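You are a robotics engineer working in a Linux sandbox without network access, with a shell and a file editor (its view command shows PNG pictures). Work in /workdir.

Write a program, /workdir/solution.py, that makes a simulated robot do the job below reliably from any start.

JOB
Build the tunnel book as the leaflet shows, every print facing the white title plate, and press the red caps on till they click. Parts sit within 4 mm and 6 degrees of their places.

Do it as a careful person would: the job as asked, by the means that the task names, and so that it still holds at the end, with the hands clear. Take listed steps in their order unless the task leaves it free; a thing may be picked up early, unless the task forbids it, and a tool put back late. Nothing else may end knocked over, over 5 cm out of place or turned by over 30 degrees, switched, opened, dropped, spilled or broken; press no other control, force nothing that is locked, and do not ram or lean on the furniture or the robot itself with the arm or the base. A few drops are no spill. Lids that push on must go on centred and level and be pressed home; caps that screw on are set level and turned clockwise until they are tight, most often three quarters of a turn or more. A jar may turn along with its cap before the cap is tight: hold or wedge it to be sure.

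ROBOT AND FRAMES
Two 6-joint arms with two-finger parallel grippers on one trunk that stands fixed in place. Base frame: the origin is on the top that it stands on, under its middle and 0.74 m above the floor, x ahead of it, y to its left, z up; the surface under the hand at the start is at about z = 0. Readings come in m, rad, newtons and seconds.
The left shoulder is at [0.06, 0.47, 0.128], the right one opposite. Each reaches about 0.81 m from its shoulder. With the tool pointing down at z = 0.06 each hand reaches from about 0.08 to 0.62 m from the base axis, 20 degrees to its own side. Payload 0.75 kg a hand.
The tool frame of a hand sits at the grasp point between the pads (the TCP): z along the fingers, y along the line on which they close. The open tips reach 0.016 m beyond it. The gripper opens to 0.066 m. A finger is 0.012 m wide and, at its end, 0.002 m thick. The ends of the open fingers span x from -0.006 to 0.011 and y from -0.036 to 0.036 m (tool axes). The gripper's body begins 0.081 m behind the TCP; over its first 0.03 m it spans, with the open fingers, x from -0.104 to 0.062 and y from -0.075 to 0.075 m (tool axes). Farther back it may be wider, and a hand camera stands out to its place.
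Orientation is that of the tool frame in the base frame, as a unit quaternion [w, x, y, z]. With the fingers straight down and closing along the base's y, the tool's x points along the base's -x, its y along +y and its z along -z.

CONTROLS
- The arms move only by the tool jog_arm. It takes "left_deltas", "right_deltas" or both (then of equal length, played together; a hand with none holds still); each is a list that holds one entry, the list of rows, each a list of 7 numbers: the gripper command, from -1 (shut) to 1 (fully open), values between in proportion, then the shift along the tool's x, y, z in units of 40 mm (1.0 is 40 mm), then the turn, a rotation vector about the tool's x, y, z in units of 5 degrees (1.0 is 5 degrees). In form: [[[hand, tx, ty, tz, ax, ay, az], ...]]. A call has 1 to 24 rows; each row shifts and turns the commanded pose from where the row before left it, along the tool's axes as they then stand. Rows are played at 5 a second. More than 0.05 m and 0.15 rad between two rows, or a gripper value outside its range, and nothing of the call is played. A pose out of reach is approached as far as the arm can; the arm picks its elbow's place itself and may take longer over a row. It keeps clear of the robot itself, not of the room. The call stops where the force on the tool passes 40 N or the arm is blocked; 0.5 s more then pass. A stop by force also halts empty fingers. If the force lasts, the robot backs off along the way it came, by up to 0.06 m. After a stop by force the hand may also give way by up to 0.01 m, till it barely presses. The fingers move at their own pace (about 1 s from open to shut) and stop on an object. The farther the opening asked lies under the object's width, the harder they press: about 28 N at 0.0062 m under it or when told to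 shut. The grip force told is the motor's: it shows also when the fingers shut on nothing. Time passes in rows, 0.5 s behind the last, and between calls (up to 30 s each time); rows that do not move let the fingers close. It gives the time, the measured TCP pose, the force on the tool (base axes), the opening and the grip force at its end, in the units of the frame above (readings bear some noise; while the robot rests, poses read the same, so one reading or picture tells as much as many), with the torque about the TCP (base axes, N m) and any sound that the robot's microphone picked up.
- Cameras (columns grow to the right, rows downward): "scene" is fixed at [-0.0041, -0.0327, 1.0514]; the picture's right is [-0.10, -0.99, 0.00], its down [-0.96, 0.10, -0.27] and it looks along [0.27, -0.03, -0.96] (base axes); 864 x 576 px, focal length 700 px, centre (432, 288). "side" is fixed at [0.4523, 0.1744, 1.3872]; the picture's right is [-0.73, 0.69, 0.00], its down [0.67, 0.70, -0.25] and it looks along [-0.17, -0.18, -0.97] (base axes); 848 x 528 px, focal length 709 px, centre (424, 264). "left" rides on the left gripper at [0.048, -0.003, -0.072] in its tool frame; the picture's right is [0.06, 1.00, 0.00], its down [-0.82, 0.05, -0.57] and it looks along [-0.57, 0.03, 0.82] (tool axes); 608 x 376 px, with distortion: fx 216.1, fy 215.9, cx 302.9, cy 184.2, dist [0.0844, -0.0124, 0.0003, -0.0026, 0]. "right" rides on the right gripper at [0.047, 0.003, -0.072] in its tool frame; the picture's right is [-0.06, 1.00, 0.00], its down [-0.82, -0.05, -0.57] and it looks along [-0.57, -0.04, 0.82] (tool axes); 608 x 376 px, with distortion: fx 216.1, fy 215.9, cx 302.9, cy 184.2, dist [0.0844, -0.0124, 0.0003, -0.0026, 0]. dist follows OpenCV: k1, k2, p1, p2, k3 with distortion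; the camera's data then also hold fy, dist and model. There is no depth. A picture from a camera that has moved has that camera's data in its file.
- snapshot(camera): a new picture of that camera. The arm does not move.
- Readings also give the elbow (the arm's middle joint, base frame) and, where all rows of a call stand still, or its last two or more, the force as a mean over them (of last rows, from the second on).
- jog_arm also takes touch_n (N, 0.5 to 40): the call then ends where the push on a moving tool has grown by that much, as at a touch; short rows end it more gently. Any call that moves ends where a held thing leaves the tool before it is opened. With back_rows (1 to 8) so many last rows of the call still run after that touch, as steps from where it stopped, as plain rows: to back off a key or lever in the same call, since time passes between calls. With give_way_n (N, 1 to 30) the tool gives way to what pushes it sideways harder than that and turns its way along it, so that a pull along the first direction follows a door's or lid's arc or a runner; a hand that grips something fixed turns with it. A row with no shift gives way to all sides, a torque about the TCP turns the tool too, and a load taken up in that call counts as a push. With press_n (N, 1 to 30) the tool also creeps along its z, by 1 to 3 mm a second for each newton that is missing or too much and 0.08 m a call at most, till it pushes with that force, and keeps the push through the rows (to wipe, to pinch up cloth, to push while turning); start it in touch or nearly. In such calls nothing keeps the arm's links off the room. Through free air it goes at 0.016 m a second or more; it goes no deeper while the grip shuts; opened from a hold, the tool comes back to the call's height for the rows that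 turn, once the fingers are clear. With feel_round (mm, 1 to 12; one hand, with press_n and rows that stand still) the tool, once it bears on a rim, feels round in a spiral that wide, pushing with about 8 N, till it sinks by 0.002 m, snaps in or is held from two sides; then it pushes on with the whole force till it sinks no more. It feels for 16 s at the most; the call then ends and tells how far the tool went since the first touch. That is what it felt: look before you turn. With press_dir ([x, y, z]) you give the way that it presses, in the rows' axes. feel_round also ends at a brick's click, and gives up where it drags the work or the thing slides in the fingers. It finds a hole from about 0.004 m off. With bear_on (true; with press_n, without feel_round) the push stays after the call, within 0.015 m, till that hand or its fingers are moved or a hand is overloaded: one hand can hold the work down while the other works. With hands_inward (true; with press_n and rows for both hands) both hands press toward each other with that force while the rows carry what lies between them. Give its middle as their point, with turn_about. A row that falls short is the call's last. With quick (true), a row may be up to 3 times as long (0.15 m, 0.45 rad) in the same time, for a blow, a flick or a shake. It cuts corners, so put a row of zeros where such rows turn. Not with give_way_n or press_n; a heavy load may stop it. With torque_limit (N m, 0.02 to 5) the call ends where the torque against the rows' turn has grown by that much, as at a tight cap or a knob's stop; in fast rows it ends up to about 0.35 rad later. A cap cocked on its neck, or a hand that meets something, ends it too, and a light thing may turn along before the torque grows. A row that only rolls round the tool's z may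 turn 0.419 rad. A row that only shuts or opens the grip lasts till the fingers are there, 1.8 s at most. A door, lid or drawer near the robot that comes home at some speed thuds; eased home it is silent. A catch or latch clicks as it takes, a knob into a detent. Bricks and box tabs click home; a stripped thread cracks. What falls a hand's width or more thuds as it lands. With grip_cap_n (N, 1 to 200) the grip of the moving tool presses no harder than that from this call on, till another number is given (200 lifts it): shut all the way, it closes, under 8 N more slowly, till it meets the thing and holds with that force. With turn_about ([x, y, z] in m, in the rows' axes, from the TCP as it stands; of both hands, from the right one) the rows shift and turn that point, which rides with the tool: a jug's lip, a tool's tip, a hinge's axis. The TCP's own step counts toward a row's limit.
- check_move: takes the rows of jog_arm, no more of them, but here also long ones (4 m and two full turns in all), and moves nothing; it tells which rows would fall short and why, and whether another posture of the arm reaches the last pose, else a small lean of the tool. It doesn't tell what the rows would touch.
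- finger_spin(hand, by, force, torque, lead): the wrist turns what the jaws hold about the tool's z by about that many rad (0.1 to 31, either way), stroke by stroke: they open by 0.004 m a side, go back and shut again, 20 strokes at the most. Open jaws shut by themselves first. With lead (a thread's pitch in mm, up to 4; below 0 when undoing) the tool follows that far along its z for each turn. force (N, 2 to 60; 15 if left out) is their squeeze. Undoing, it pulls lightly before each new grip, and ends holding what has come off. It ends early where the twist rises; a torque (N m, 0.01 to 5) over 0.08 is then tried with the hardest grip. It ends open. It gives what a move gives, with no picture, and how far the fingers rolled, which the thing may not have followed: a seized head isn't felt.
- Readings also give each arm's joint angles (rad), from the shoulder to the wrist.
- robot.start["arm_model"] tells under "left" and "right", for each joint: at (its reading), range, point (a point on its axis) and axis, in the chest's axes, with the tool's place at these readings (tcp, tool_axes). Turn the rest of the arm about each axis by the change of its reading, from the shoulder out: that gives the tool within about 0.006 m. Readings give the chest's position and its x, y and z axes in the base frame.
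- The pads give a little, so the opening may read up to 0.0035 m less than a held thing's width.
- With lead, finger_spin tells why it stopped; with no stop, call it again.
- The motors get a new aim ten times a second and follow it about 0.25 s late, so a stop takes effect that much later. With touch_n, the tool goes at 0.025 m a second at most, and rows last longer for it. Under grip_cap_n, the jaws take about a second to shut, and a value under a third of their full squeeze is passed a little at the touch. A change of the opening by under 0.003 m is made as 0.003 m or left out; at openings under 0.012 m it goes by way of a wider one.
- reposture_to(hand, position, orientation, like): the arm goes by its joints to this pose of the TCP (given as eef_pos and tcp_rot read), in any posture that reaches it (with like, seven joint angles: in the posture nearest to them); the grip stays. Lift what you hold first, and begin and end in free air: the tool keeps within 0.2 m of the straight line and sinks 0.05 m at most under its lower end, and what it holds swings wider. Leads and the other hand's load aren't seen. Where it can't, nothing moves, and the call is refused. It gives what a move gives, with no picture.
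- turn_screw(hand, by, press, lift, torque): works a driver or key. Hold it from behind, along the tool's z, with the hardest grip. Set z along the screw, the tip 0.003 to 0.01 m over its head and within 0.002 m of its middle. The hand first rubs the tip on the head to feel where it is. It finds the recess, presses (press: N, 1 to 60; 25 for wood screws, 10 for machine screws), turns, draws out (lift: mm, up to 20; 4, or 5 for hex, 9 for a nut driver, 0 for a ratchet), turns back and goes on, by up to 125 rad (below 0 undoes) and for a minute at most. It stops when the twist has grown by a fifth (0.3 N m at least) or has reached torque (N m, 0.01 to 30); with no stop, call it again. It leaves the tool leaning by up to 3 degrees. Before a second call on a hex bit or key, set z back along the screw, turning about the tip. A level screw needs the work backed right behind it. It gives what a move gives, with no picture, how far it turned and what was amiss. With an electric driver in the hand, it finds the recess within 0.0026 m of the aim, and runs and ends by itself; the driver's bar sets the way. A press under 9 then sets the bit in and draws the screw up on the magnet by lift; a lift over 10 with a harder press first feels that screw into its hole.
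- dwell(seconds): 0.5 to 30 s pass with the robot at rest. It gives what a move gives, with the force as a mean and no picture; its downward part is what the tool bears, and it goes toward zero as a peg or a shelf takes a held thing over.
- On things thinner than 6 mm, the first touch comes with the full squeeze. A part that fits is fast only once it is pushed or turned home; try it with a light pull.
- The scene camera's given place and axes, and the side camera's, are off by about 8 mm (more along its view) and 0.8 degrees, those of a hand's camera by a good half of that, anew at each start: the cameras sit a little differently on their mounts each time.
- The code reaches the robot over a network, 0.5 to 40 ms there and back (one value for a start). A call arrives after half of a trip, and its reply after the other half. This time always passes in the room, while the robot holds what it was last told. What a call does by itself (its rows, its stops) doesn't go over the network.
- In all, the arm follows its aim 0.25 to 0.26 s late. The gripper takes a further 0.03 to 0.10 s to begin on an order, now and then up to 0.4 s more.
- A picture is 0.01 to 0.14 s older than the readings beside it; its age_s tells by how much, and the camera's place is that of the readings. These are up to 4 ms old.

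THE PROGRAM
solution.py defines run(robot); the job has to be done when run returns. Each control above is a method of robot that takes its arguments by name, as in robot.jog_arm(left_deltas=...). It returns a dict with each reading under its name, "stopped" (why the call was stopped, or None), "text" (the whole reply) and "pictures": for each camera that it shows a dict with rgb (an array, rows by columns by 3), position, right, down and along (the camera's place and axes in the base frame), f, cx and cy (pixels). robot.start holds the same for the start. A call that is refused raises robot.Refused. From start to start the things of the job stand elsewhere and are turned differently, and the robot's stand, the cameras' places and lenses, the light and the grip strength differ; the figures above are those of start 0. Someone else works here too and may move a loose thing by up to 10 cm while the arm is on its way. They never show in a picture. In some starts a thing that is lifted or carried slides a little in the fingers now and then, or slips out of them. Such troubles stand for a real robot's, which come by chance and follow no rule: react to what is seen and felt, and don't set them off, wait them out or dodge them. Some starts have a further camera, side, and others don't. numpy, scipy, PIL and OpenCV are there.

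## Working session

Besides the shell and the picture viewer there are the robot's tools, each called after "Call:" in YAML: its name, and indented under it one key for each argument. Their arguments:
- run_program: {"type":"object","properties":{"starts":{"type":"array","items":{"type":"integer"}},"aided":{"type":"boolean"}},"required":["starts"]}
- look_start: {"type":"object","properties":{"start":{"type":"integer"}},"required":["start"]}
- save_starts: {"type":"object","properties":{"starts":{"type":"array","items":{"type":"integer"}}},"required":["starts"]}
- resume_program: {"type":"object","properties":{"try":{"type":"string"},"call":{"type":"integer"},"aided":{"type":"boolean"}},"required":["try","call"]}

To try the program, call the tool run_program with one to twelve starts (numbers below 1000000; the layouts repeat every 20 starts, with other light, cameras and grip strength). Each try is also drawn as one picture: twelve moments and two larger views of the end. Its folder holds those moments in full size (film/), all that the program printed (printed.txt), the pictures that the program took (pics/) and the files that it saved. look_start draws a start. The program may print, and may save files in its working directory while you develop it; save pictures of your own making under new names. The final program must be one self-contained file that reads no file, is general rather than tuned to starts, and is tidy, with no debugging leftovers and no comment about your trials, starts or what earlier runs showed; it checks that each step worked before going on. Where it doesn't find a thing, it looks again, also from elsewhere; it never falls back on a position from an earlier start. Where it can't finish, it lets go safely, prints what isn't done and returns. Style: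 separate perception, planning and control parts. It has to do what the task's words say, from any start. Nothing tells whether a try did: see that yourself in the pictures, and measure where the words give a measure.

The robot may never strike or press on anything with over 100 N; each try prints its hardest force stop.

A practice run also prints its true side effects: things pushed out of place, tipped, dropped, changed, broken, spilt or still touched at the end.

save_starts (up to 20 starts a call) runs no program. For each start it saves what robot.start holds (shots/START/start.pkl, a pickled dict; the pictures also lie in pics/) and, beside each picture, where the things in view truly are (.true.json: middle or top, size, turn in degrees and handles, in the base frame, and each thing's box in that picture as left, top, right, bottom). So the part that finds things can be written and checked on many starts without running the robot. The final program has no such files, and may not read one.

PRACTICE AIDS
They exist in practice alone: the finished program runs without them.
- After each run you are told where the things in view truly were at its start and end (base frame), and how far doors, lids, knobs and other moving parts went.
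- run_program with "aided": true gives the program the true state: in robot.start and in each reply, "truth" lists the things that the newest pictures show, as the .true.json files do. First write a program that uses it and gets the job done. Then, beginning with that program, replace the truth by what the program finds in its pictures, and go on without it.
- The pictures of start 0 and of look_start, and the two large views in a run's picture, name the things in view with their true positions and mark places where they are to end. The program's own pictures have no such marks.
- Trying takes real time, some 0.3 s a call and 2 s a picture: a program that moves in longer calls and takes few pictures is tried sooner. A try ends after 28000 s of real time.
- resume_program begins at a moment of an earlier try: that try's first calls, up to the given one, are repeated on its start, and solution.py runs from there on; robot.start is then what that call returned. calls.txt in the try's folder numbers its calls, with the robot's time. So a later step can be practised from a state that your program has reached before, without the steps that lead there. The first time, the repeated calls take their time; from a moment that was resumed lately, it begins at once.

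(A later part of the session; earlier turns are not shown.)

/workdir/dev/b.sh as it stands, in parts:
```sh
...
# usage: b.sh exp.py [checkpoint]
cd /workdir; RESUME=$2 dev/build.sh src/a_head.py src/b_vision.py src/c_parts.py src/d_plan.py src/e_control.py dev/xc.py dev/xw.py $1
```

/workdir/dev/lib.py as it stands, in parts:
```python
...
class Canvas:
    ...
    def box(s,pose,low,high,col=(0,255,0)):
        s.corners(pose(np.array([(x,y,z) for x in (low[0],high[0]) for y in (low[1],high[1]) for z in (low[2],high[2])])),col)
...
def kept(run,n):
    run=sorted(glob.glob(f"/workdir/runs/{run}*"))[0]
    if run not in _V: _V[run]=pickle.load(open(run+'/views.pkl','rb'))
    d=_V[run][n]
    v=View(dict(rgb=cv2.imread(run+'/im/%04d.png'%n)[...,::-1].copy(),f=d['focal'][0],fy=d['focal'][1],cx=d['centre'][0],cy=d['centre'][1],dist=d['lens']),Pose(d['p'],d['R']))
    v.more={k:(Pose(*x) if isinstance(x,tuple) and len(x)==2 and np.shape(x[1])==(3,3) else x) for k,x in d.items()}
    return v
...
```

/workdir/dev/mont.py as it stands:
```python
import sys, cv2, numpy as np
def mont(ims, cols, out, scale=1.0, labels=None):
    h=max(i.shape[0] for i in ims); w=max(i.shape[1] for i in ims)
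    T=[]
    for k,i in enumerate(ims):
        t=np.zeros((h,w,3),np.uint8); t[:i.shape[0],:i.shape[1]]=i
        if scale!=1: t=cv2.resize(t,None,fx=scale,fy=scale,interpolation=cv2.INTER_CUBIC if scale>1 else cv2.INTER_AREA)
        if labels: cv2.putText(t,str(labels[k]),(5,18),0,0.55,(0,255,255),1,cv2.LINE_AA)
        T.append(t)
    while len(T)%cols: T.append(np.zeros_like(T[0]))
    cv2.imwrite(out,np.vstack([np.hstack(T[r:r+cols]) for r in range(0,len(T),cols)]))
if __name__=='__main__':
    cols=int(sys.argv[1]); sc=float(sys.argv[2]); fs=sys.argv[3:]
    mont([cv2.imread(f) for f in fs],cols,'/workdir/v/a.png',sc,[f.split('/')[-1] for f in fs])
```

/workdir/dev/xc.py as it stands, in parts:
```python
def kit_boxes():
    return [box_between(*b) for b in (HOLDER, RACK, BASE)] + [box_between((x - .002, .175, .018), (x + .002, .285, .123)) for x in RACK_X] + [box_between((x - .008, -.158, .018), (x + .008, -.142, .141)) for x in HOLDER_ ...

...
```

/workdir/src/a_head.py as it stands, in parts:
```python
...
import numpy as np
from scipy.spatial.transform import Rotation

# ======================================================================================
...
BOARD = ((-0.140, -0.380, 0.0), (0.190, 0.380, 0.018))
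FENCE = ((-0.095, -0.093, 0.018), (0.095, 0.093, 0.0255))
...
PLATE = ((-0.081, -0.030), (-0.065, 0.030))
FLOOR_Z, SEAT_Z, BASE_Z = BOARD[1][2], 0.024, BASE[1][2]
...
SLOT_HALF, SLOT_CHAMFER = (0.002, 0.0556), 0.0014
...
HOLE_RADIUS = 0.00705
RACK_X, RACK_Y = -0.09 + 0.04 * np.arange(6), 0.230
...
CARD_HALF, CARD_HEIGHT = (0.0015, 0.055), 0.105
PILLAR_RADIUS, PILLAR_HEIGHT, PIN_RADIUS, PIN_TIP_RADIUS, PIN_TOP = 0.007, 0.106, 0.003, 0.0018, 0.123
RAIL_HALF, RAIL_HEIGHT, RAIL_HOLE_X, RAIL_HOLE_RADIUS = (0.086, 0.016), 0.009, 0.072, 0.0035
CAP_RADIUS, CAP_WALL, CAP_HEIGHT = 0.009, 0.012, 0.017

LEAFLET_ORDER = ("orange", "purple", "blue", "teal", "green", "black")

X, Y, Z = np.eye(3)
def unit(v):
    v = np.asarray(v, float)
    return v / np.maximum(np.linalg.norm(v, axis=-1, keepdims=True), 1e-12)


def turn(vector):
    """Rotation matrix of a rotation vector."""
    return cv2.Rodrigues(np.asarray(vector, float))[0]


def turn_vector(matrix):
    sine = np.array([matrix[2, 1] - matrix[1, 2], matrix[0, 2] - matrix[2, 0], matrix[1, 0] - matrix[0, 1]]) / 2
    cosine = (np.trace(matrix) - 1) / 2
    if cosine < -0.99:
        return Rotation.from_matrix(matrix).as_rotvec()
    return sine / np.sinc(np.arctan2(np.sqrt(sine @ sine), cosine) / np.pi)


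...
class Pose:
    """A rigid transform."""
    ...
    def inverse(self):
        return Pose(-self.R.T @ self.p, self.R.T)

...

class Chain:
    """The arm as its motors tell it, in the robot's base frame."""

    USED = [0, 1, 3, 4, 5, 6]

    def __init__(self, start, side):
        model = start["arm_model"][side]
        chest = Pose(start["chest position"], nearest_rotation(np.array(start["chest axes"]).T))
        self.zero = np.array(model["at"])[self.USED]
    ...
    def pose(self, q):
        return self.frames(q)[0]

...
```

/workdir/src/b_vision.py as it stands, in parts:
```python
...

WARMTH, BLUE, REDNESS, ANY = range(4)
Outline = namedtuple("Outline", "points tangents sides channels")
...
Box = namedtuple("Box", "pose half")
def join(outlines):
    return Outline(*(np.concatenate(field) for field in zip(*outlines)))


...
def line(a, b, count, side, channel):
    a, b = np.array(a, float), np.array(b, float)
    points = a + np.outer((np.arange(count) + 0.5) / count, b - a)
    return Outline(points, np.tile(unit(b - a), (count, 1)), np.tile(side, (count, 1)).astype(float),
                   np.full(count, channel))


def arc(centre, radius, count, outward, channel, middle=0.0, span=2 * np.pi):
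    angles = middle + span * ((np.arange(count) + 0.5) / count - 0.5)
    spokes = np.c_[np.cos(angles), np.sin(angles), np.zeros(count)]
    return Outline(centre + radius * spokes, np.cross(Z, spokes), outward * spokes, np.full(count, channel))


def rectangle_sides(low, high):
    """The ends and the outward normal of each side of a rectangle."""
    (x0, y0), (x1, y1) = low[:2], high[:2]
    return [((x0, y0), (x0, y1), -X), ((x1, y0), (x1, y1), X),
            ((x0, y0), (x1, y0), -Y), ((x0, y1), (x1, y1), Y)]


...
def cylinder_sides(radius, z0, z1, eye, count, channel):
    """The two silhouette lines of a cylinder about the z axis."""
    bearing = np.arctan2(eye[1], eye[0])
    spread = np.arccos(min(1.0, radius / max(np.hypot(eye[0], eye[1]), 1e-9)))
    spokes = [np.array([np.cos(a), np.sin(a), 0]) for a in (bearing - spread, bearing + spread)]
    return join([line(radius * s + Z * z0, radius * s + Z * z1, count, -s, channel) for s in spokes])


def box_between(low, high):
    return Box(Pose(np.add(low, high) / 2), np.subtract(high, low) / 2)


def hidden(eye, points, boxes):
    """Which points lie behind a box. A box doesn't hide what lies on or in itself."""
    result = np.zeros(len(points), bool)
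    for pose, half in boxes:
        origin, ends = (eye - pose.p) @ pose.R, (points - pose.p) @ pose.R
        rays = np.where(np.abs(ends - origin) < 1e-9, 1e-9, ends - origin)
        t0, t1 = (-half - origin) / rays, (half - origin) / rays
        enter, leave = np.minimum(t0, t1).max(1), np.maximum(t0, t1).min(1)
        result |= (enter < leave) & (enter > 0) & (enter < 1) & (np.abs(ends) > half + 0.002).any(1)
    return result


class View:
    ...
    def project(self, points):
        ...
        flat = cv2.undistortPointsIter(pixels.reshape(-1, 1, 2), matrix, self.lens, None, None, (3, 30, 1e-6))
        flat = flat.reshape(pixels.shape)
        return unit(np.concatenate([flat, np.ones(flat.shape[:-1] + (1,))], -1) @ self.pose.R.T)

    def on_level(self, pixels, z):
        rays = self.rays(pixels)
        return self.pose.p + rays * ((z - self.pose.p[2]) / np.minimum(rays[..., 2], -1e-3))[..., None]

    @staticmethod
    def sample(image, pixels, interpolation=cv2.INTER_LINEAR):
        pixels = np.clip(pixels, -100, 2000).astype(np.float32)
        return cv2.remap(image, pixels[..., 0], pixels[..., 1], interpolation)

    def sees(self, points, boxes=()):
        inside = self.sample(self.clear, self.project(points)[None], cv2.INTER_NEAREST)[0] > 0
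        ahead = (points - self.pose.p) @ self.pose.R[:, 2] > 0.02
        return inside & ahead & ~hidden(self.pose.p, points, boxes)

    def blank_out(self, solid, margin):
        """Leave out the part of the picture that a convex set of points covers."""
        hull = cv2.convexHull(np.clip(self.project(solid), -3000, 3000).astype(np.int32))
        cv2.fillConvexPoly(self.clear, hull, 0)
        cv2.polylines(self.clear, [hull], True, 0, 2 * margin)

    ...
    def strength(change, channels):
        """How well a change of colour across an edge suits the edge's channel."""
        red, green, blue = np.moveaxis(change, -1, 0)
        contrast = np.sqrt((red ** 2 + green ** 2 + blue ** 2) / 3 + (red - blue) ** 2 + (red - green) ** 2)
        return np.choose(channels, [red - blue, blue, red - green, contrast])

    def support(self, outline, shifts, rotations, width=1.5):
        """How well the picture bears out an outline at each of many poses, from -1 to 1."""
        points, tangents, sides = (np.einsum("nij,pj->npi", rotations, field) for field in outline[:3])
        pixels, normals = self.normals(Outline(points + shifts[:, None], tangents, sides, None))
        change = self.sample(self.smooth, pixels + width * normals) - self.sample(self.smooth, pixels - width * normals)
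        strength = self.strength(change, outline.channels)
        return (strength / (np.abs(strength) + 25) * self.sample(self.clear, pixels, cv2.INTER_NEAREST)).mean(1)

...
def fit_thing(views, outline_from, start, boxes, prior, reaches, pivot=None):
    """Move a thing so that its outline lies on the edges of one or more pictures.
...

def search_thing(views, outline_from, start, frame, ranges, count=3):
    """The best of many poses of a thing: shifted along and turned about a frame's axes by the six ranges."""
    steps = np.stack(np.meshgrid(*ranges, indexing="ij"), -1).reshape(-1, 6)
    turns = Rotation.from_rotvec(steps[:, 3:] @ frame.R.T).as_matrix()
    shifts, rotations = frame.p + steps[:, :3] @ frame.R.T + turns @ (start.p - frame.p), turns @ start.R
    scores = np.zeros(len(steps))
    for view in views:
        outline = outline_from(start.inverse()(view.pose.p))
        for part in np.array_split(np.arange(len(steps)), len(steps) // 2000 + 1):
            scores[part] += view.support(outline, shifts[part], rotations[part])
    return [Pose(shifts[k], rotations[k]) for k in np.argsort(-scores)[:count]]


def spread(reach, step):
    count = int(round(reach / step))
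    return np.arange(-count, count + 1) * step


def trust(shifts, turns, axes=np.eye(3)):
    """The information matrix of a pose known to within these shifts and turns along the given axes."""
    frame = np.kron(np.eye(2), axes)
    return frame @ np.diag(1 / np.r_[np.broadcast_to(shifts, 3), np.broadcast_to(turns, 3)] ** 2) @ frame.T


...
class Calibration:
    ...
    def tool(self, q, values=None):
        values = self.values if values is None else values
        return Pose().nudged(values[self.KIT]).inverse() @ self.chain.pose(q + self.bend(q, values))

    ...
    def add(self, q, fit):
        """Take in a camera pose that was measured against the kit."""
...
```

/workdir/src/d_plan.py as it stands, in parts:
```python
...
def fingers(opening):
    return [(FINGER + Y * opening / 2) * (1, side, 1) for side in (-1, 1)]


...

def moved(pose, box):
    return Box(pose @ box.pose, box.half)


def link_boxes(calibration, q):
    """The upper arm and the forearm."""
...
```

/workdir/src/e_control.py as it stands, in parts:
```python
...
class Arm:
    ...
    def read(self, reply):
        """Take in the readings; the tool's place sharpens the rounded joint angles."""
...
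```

```bash
cd /workdir; python3 - <<'E'
s=open('src/a_head.py').read()
s=s.replace('''RAIL_HALF, RAIL_HEIGHT, RAIL_HOLE_X, RAIL_HOLE_RADIUS = (0.086, 0.016), 0.009, 0.072, 0.0035
CAP_RADIUS, CAP_WALL, CAP_HEIGHT = 0.009, 0.012, 0.017
''','''RAIL_HALF, RAIL_HEIGHT, RAIL_HOLE_X, RAIL_HOLE_RADIUS = (0.086, 0.016), 0.009, 0.072, 0.004
CAP_RADIUS, CAP_WALL, CAP_HEIGHT, CAP_BORE = 0.0089, 0.0112, 0.017, 0.0033
RAIL_Z = SEAT_Z + PILLAR_HEIGHT
CAP_Z = RAIL_Z + RAIL_HEIGHT

# Each part's own frame has its origin under its middle, and its axes as they lie in the finished book.
BLOCKS = {"card": ((-CARD_HALF[0], -CARD_HALF[1], 0), (*CARD_HALF, CARD_HEIGHT)),
          "pillar": ((-PILLAR_RADIUS, -PILLAR_RADIUS, 0), (PILLAR_RADIUS, PILLAR_RADIUS, PIN_TOP)),
          "rail": ((-RAIL_HALF[0], -RAIL_HALF[1], 0), (*RAIL_HALF, RAIL_HEIGHT)),
          "cap": ((-CAP_RADIUS, -CAP_RADIUS, 0), (CAP_RADIUS, CAP_RADIUS, CAP_HEIGHT))}
''')
s=s.replace('''LEAFLET_ORDER = ("orange", "purple", "blue", "teal", "green", "black")
''','''# The cards in the leaflet's order, from the back slot to the title plate; colours are relative to the board's grey.
PRINTS = {"orange": (1.70, 0.94, 0.38), "purple": (0.70, 0.47, 0.84), "blue": (0.60, 0.73, 1.20),
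          "teal": (0.45, 0.88, 0.80), "green": (0.65, 0.95, 0.50), "black": (0.45, 0.40, 0.34)}
''')
s=s.replace('''from scipy.spatial.transform import Rotation
''','''from scipy.optimize import linear_sum_assignment
from scipy.spatial.transform import Rotation
''')
s=s.replace('''class Chain:''','''def heading(azimuth):
    return np.array([np.cos(np.radians(azimuth)), np.sin(np.radians(azimuth)), 0.0])


def floor_under(points):
    """The height of board or table under points."""
    points = np.asarray(points, float)[..., :2]
    return FLOOR_Z * ((points > BOARD[0][:2]) & (points < BOARD[1][:2])).all(-1)


class Chain:''')
open('src/a_head.py','w').write(s)

s=open('src/b_vision.py').read()
s=s.replace("WARMTH, BLUE, REDNESS, ANY = range(4)","WARMTH, BLUE, RED, REDNESS, ANY = range(5)")
s=s.replace("[red - blue, blue, red - green, contrast]","[red - blue, blue, red, red - green, contrast]")
s=s.replace('''def box_between(low, high):''','''def silhouette(solid, eye, count, channel):
    """The outline of a convex solid, given by points on it."""
    middle = solid.mean(0)
    ahead = unit(middle - eye)
    right = unit(np.cross(ahead, np.eye(3)[np.abs(ahead).argmin()]))
    rays = solid - eye
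    flat = rays @ np.c_[right, np.cross(ahead, right)] / (rays @ ahead)[:, None]
    ring = cv2.convexHull(flat.astype(np.float32), returnPoints=False)[:, 0]
    ring = np.r_[ring, ring[0]]
    lengths = np.r_[0, np.cumsum(np.linalg.norm(np.diff(flat[ring], axis=0), axis=1))]
    marks = (np.arange(count) + 0.5) / count * lengths[-1]
    k = np.searchsorted(lengths, marks) - 1
    a, b = solid[ring[k]], solid[ring[k + 1]]
    points = a + (b - a) * ((marks - lengths[k]) / np.diff(lengths)[k])[:, None]
    return Outline(points, unit(b - a), middle - points, np.full(count, channel))


def revolved(profile):
    """Points on a solid of revolution about the z axis, given by radii and heights."""
    return np.concatenate([arc(Z * height, radius, 40, 1, ANY).points for radius, height in profile])


def corners(low, high):
    return np.stack(np.meshgrid(*zip(low, high), indexing="ij"), -1).reshape(-1, 3)


def box_between(low, high):''')
s=s.replace('''def hidden(eye, points, boxes):''','''def moved(pose, box):
    return Box(pose @ box.pose, box.half)


def hidden(eye, points, boxes):''')
s=s.replace("def search_thing(views, outline_from, start, frame, ranges, count=3):","def search_thing(views, outline_from, start, frame, ranges, count=3, width=1.5):")
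s=s.replace("view.support(outline, shifts[part], rotations[part])","view.support(outline, shifts[part], rotations[part], width)")
s=s.replace("def support(self, outline, shifts, rotations, width=1.5):","def support(self, outline, shifts, rotations, width):")
s=s.replace('''    def sees(self, points, boxes=()):
        inside = self.sample(self.clear, self.project(points)[None], cv2.INTER_NEAREST)[0] > 0
''','''    def colours(self, points):
        return self.sample(self.smooth, self.project(points)[:, None])[:, 0]

    def sees(self, points, boxes=()):
        inside = self.sample(self.clear, self.project(points)[:, None], cv2.INTER_NEAREST)[:, 0] > 0
''')
s=s.replace('''    @staticmethod
    def sample(image, pixels, interpolation=cv2.INTER_LINEAR):
        pixels = np.clip(pixels, -100, 2000).astype(np.float32)
        return cv2.remap(image, pixels[..., 0], pixels[..., 1], interpolation)
''','''    @staticmethod
    def sample(image, pixels, interpolation=cv2.INTER_LINEAR):
        """The image's values at an array of pixels of any shape."""
        count = pixels.size // 2
        grid = np.resize(np.clip(pixels, -100, 2000).astype(np.float32), (count // 256 + 1, 256, 2))
        values = cv2.remap(image, grid, None, interpolation).reshape(-1, *image.shape[2:])
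        return values[:count].reshape(pixels.shape[:-1] + image.shape[2:])
''')
s=s.replace("self.sample(self.smooth, self.project(points)[:, None])[:, 0]","self.sample(self.smooth, self.project(points))").replace("self.sample(self.clear, self.project(points)[:, None], cv2.INTER_NEAREST)[:, 0] > 0","self.sample(self.clear, self.project(points), cv2.INTER_NEAREST) > 0")
open('src/b_vision.py','w').write(s)
s=open('src/d_plan.py').read()
s=s.replace('''def moved(pose, box):
    return Box(pose @ box.pose, box.half)


''','')
open('src/d_plan.py','w').write(s)
E
cat > src/c_parts.py <<'E'


# --------------------------------------------------------------------------------------
# The parts' outlines, each in its own frame
# --------------------------------------------------------------------------------------

PIN = revolved([(PIN_RADIUS, PILLAR_HEIGHT), (PIN_RADIUS, PIN_TOP - 0.003), (PIN_TIP_RADIUS, PIN_TOP)])
CAP = revolved([(CAP_RADIUS, 0)] + [(CAP_RADIUS * np.cos(a), CAP_WALL + (CAP_HEIGHT - CAP_WALL) * np.sin(a))
                                    for a in np.radians([0, 20, 40, 60, 80])])


def card_outline(eye):
    parts = [silhouette(corners(*BLOCKS["card"]), eye, 70, ANY)]
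    if abs(eye[0]) < 0.01:
        ends = [np.array([0, s * CARD_HALF[1], CARD_HEIGHT]) for s in (-1, 1)]
        parts += [line(end - 0.0005 * X, end + 0.0005 * X, 3, Y, ANY) for end in ends]
    return join(parts)


def pillar_outline(eye):
    bearing, distance = np.arctan2(eye[1], eye[0]), np.hypot(eye[0], eye[1])
    parts = [arc(Z * PILLAR_HEIGHT, PILLAR_RADIUS, 24, -1, ANY, bearing, 1.5 * np.pi), silhouette(PIN, eye, 24, WARMTH)]
    if distance > 1.2 * PILLAR_RADIUS:
        parts += [cylinder_sides(PILLAR_RADIUS, 0, PILLAR_HEIGHT, eye, 20, ANY),
                  arc(np.zeros(3), PILLAR_RADIUS, 12, -1, BLUE, bearing, 2 * np.arccos(PILLAR_RADIUS / distance))]
    return join(parts)


def pin_outline(eye):
    """The part of a pin that stands above the rail."""
    return silhouette(np.maximum(PIN, (-1, -1, PILLAR_HEIGHT + RAIL_HEIGHT - 0.002)), eye, 30, WARMTH)


def rail_outline(eye):
    holes = [arc(np.array([s * RAIL_HOLE_X, 0, RAIL_HEIGHT]), RAIL_HOLE_RADIUS, 12, 1, ANY) for s in (-1, 1)]
    ends = [np.array([s * RAIL_HALF[0], 0, RAIL_HEIGHT * (s * eye[0] < RAIL_HALF[0])]) for s in (-1, 1)]
    return join([silhouette(corners(*BLOCKS["rail"]), eye, 70, ANY)] + holes
                + [line(end - 0.013 * Y, end + 0.013 * Y, 6, X, ANY) for end in ends])


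def cap_outline(eye):
    parts = [silhouette(CAP, eye, 48, REDNESS)]
    if unit(eye)[2] < -0.35:
        parts.append(arc(np.zeros(3), CAP_BORE, 16, 1, RED))
    return join(parts)


def base_outline(eye, slots, holes):
    parts = [arc(np.r_[hole, BASE_Z], HOLE_RADIUS, 20, 1, WARMTH) for hole in holes]
    parts += [line((*a, BASE_Z), (*b, BASE_Z), 5, -normal, BLUE) for a, b, normal in rectangle_sides(*PLATE)]
    for x in slots:
        for s in (-1, 1):
            lip = np.array([x + s * SLOT_HALF[0], 0, BASE_Z - SLOT_CHAMFER])
            parts.append(line(lip - 0.052 * Y, lip + 0.052 * Y, 8, s * X, WARMTH))
    return join(parts)


OUTLINES = {"card": card_outline, "pillar": pillar_outline, "rail": rail_outline, "cap": cap_outline}


# --------------------------------------------------------------------------------------
# Finding the parts
# --------------------------------------------------------------------------------------

def merit(fit):
    return fit.agreeing - 0.4 * fit.tried


def convincing(fit, share=0.6):
    return fit.agreeing >= max(15, share * fit.tried)


def board_grey(view, boxes):
    """The colour of the grey board in a view, which tells the light and the camera's cast."""
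    points = np.stack(np.meshgrid(*(np.linspace(a + 0.005, b - 0.005, 50) for a, b in zip(*BOARD))[:2], FLOOR_Z), -1)
    points = points.reshape(-1, 3)
    points = points[view.sees(points, boxes) & (gaps(points, boxes) > 0.004)]
    return np.median(view.colours(points), 0) if len(points) > 30 else np.full(3, view.smooth.mean())


def gaps(points, boxes):
    return np.min([(np.abs((points - pose.p) @ pose.R) - half).max(-1) for pose, half in boxes], 0)


def read_prints(view, boxes):
    """For each print, the rack's slot that holds it, and how far the worst colour is from its print."""
    patch = np.array([(-CARD_HALF[0], s * y, z) for s in (-1, 1)
                      for y in np.linspace(0.030, 0.048, 4) for z in np.linspace(0.085, 0.096, 4)])
    seen = np.array([np.median(view.colours(patch + (x, RACK_Y, FLOOR_Z)), 0) for x in RACK_X])
    ratios = np.log(np.maximum(seen, 1))[None] - np.log(board_grey(view, boxes) * list(PRINTS.values()))[:, None]
    ratios -= np.log(np.maximum(seen, 1)).mean() - np.log(board_grey(view, boxes) * list(PRINTS.values())).mean()
    distances = np.linalg.norm(ratios - 0.7 * ratios.mean(-1, keepdims=True), axis=-1)
    prints, slots = linear_sum_assignment(distances ** 2)
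    return slots, distances[prints, slots].max()


class Floor:
    """What some views show on board and table, seen from above: how red and how brown each spot is."""

    CELL = 0.002
    LOW, HIGH = np.array([-0.34, -0.56]), np.array([0.30, 0.42])

    def __init__(self, views, boxes):
        axes = [np.arange(a, b, self.CELL) for a, b in zip(self.LOW, self.HIGH)]
        self.grid = np.stack(np.meshgrid(*axes, 0.0, indexing="ij"), -1)[:, :, 0]
        self.grid[..., 2] = floor_under(self.grid) + 0.008
        points = self.grid.reshape(-1, 3)
        free = np.flatnonzero(gaps(points, boxes) > 0.002)
        sums = np.zeros((len(points), 3))
        for view in views:
            cells = free[view.sees(points[free])]
            cells = cells[~hidden(view.pose.p, points[cells], boxes)]
            grey = board_grey(view, boxes)
            red, green, blue = (view.colours(points[cells]) * grey.mean() / grey).T
            tint = (red + blue - 2 * green) / (red + green + blue + 30)
            weight = unit(view.pose.p - points[cells])[:, 2] ** 4 / (view.pose.p[2] - points[cells, 2])
            sums[cells] += weight[:, None] * np.c_[np.ones(len(cells)), tint > 0.22, (tint > 0.025) & (tint < 0.22) & (red > 1.15 * blue)]
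        weights, red, brown = np.moveaxis(sums.reshape(self.grid.shape).astype(np.float32), -1, 0)
        self.seen = (weights > 0.2).astype(np.float32)
        self.red, self.brown = (self.seen * field / np.maximum(weights, 1e-6) for field in (red, brown))

    def caps(self):
        """The middles of the red spots of a cap's size."""
        disc = cv2.getStructuringElement(cv2.MORPH_ELLIPSE, (9, 9)).astype(np.float32)
        cover = cv2.GaussianBlur(cv2.filter2D(self.red, -1, disc / disc.sum()), (0, 0), 1)
        found = []
        while cover.max() > 0.4 and len(found) < 8:
            i, j = np.unravel_index(cover.argmax(), cover.shape)
            found.append(self.grid[i, j].copy())
            cv2.circle(cover, (int(j), int(i)), 8, 0, -1)
        return found

    def rails(self):
        """The poses of the brown bars of a rail's size, as if lying flat."""
        axis = np.arange(-50, 51) * self.CELL
        yaws = np.radians(np.arange(0, 180, 4))
        brown, found = self.brown.copy(), []
        while len(found) < 2:
            best = (0.45, None)
            for yaw in yaws:
                local = np.abs(np.stack(np.meshgrid(axis, axis, 0, indexing="ij"), -1)[:, :, 0] @ turn(Z * yaw))[..., :2]
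                inside, around = ((local < np.add(RAIL_HALF, margin)).all(-1) for margin in (0, 0.008))
                stencil = (inside - 0.4 * (around & ~inside)) / inside.sum()
                score = cv2.filter2D(brown, -1, stencil.astype(np.float32), borderType=cv2.BORDER_CONSTANT)
                i, j = np.unravel_index(score.argmax(), score.shape)
                if score[i, j] > best[0]:
                    best = score[i, j], Pose(self.grid[i, j] - 0.008 * Z, turn(Z * yaw))
            if best[1] is None:
                break
            found.append(best[1])
            brown[(np.abs((self.grid - best[1].p) @ best[1].R)[..., :2] < np.add(RAIL_HALF, 0.002)).all(-1)] = 0
        return found


def rail_rests(flat):
    """The ways a rail may rest at a place: flat, or tipped over an edge of the board."""
    rests = [Pose((*flat.p[:2], z), flat.R) for z in (0, FLOOR_Z) if z in floor_under(flat(0.3 * corners(*BLOCKS["rail"])))]
    for (a, _, normal) in rectangle_sides(*BOARD):
        hinge = Pose((*a, FLOOR_Z))
        level = Pose((*flat.p[:2], FLOOR_Z), flat.R)
        beyond = (level(corners(*BLOCKS["rail"])) - hinge.p) @ normal
        if beyond.mean() > -0.008 and beyond.min() < 0.005:
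            for scale in (0.8, 1.0, 1.25):
                tip = np.arcsin(min(0.7, scale * FLOOR_Z / beyond.max()))
                rests.append(Pose(hinge.p, turn(np.cross(Z, normal) * tip)) @ hinge.inverse() @ level)
    return rests


def see_rail(views, flat, boxes):
    """The pose of a loose rail from close views, given roughly where it lies."""
    fits = []
    for rest in rail_rests(flat):
        ranges = (spread(0.008, 0.002), spread(0.008, 0.002), 0, 0, 0, spread(0.1, 0.02))
        prior = trust((0.005, 0.005, 0.001), (0.06, 0.02, 0.1), rest.R)
        for start in search_thing(views, rail_outline, rest, rest, ranges, 2, 2.5):
            fits.append(fit_thing(views, rail_outline, start, boxes, prior, (5, 3, 2, 1.5)))
    return max(fits, key=merit)


def cap_resting(middle, axis):
    """The pose of a cap with its middle above a place and its dome along an axis; its y axis is level."""
    across = unit(np.cross(Z, axis)) if abs(axis[2]) < 0.9 else Y
    height = floor_under(middle) + (CAP_RADIUS if abs(axis[2]) < 0.9 else CAP_HEIGHT / 2)
    return Pose(np.r_[middle[:2], height] - axis * CAP_HEIGHT / 2, np.c_[np.cross(across, axis), across, axis])


def see_cap(views, middle, boxes):
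    """The pose of a loose cap from close views: upright, upside down or on its side."""
    fits = []
    for axis in [Z, -Z] + [heading(azimuth) for azimuth in range(0, 360, 30)]:
        rest = cap_resting(middle, axis)
        frame = Pose(rest(Z * CAP_HEIGHT / 2))
        start, = search_thing(views, cap_outline, rest, frame, (spread(0.005, 0.001), spread(0.005, 0.001), 0, 0, 0, 0), 1, 2.5)
        prior = trust((0.003, 0.003, 0.0007), (0.01, 0.01, 0.3 if axis[2] == 0 else 0.01))
        fits.append(fit_thing(views, cap_outline, start, boxes, prior, (4, 3, 2, 1.5), start(Z * CAP_HEIGHT / 2)))
    return max(fits, key=merit)


def see_in_hand(views, tool, kind, held, boxes=()):
    """Where a gripped part is: it may have slid along the pads and turned between them."""
    outline_from = OUTLINES[kind]
    pinch = Pose(tool(Z * 0.008), tool.R)
    prior = trust((0.003, 0.0006, 0.003), (0.006, 0.1, 0.006), tool.R)
    fits = [fit_thing(views, outline_from, tool @ held, boxes, prior, (4, 3, 2, 1.5), pinch.p)]
    for scale in (1, 3):
        if convincing(max(fits, key=merit), 0.85 if scale == 1 else 0.65):
            break
        ranges = (spread(0.005 * scale, 0.001), 0, spread(0.004 * scale, 0.002), 0, spread(0.1 * scale, 0.02), 0)
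        fits += [fit_thing(views, outline_from, start, boxes, prior, (4, 3, 2, 1.5), pinch.p)
                 for start in search_thing(views, outline_from, tool @ held, pinch, ranges)]
    return max(fits, key=merit)


def see_base(view, slots, holes, boxes):
    """Where the base, which has some play in its fence, stands in a view."""
    prior = trust((0.0012, 0.0012, 0.0004), (0.002, 0.002, 0.006))
    fit = fit_thing([view], lambda eye: base_outline(eye, slots, holes), Pose(), boxes, prior, (4, 3, 2, 1.5))
    return fit.pose if convincing(fit) else Pose()


def see_standing(view, part, outline_from, boxes):
    """Where a part stands in a slot or hole, in which it may lean a little."""
    foot = Pose(part.p + 0.009 * Z)
    prior = trust((0.001, 0.001, 0.002), (0.02, 0.02, 0.01))
    ranges = (0, 0, 0, spread(0.05, 0.007), spread(0.05, 0.007), 0)
    return max((fit_thing([view], outline_from, start, boxes, prior, (3, 2, 1.5), foot.p)
                for start in search_thing([view], outline_from, part, foot, ranges, 2)), key=merit)
E
python3 - <<'E'
s=open('/workdir/src/c_parts.py').read()
s=s.replace("""    points = np.stack(np.meshgrid(*(np.linspace(a + 0.005, b - 0.005, 50) for a, b in zip(*BOARD))[:2], FLOOR_Z), -1)
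    points = points.reshape(-1, 3)
""","""    axes = np.linspace(BOARD[0][:2], BOARD[1][:2], 60)[1:-1].T
    points = np.stack(np.meshgrid(*axes, FLOOR_Z), -1).reshape(-1, 3)
""")
open('/workdir/src/c_parts.py','w').write(s)
E
cat > /tmp/t.py <<'E'
exec(open('/workdir/dev/lib.py').read())
exec(open('/workdir/dev/xc.py').read())
def K(run,n):
    v=kept(run,n); T=v.more['tool']
    for f in fingers(v.more.get('opening',0.066)): v.blank_out(T(f[f[:,2]>-0.05]),4)
    return v
B=kit_boxes()+[box_between(*FENCE), Box(Pose((0.21,0,0),turn(Y*0.5))@Pose((0.1,0,0.15)),np.array([0.1,0.22,0.17]))]
t=time.time(); F=Floor([K('014',n) for n in (46,48,50)],B); print(time.time()-t)
c=F.caps(); print(np.array(c)*1e3); r=F.rails(); print([(p.p*1e3,np.degrees(turn_vector(p.R))) for p in r],time.time()-t)
cv2.imwrite('v/a.png',cv2.resize((np.dstack([F.seen*0.3,F.brown,F.red])*255).astype(np.uint8)[::-1,::-1],None,fx=2,fy=2))
f=see_rail([K('014',52),K('014',54)],min(r,key=lambda p:-p.p[1]),B); print(f.pose.p*1e3,np.degrees(turn_vector(f.pose.R)),f.agreeing,f.tried,time.time()-t)
f=see_cap([K('014',56),K('014',58)],np.array([-0.167,-0.25,0]),B); print(f.pose.p*1e3,f.pose.R[:,2],f.agreeing,f.tried,time.time()-t)
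E
python3 /tmp/t.py
```

```text
0.3623204231262207
[[ 144. -202.   26.]
 [ -20. -212.   26.]
 [ 144.  -58.   26.]
 [-168. -252.    8.]]
[(array([   0., -270.,   18.]), array([  0.,   0., 164.]))] 1.1208815574645996
[   6.41 -271.67   16.34] [  0.31   2.63 165.04] 44 112 1.2433381080627441
[-167.89 -251.04   -0.51] [0.01 0.   1.  ] 64 96 1.5284092426300049
```

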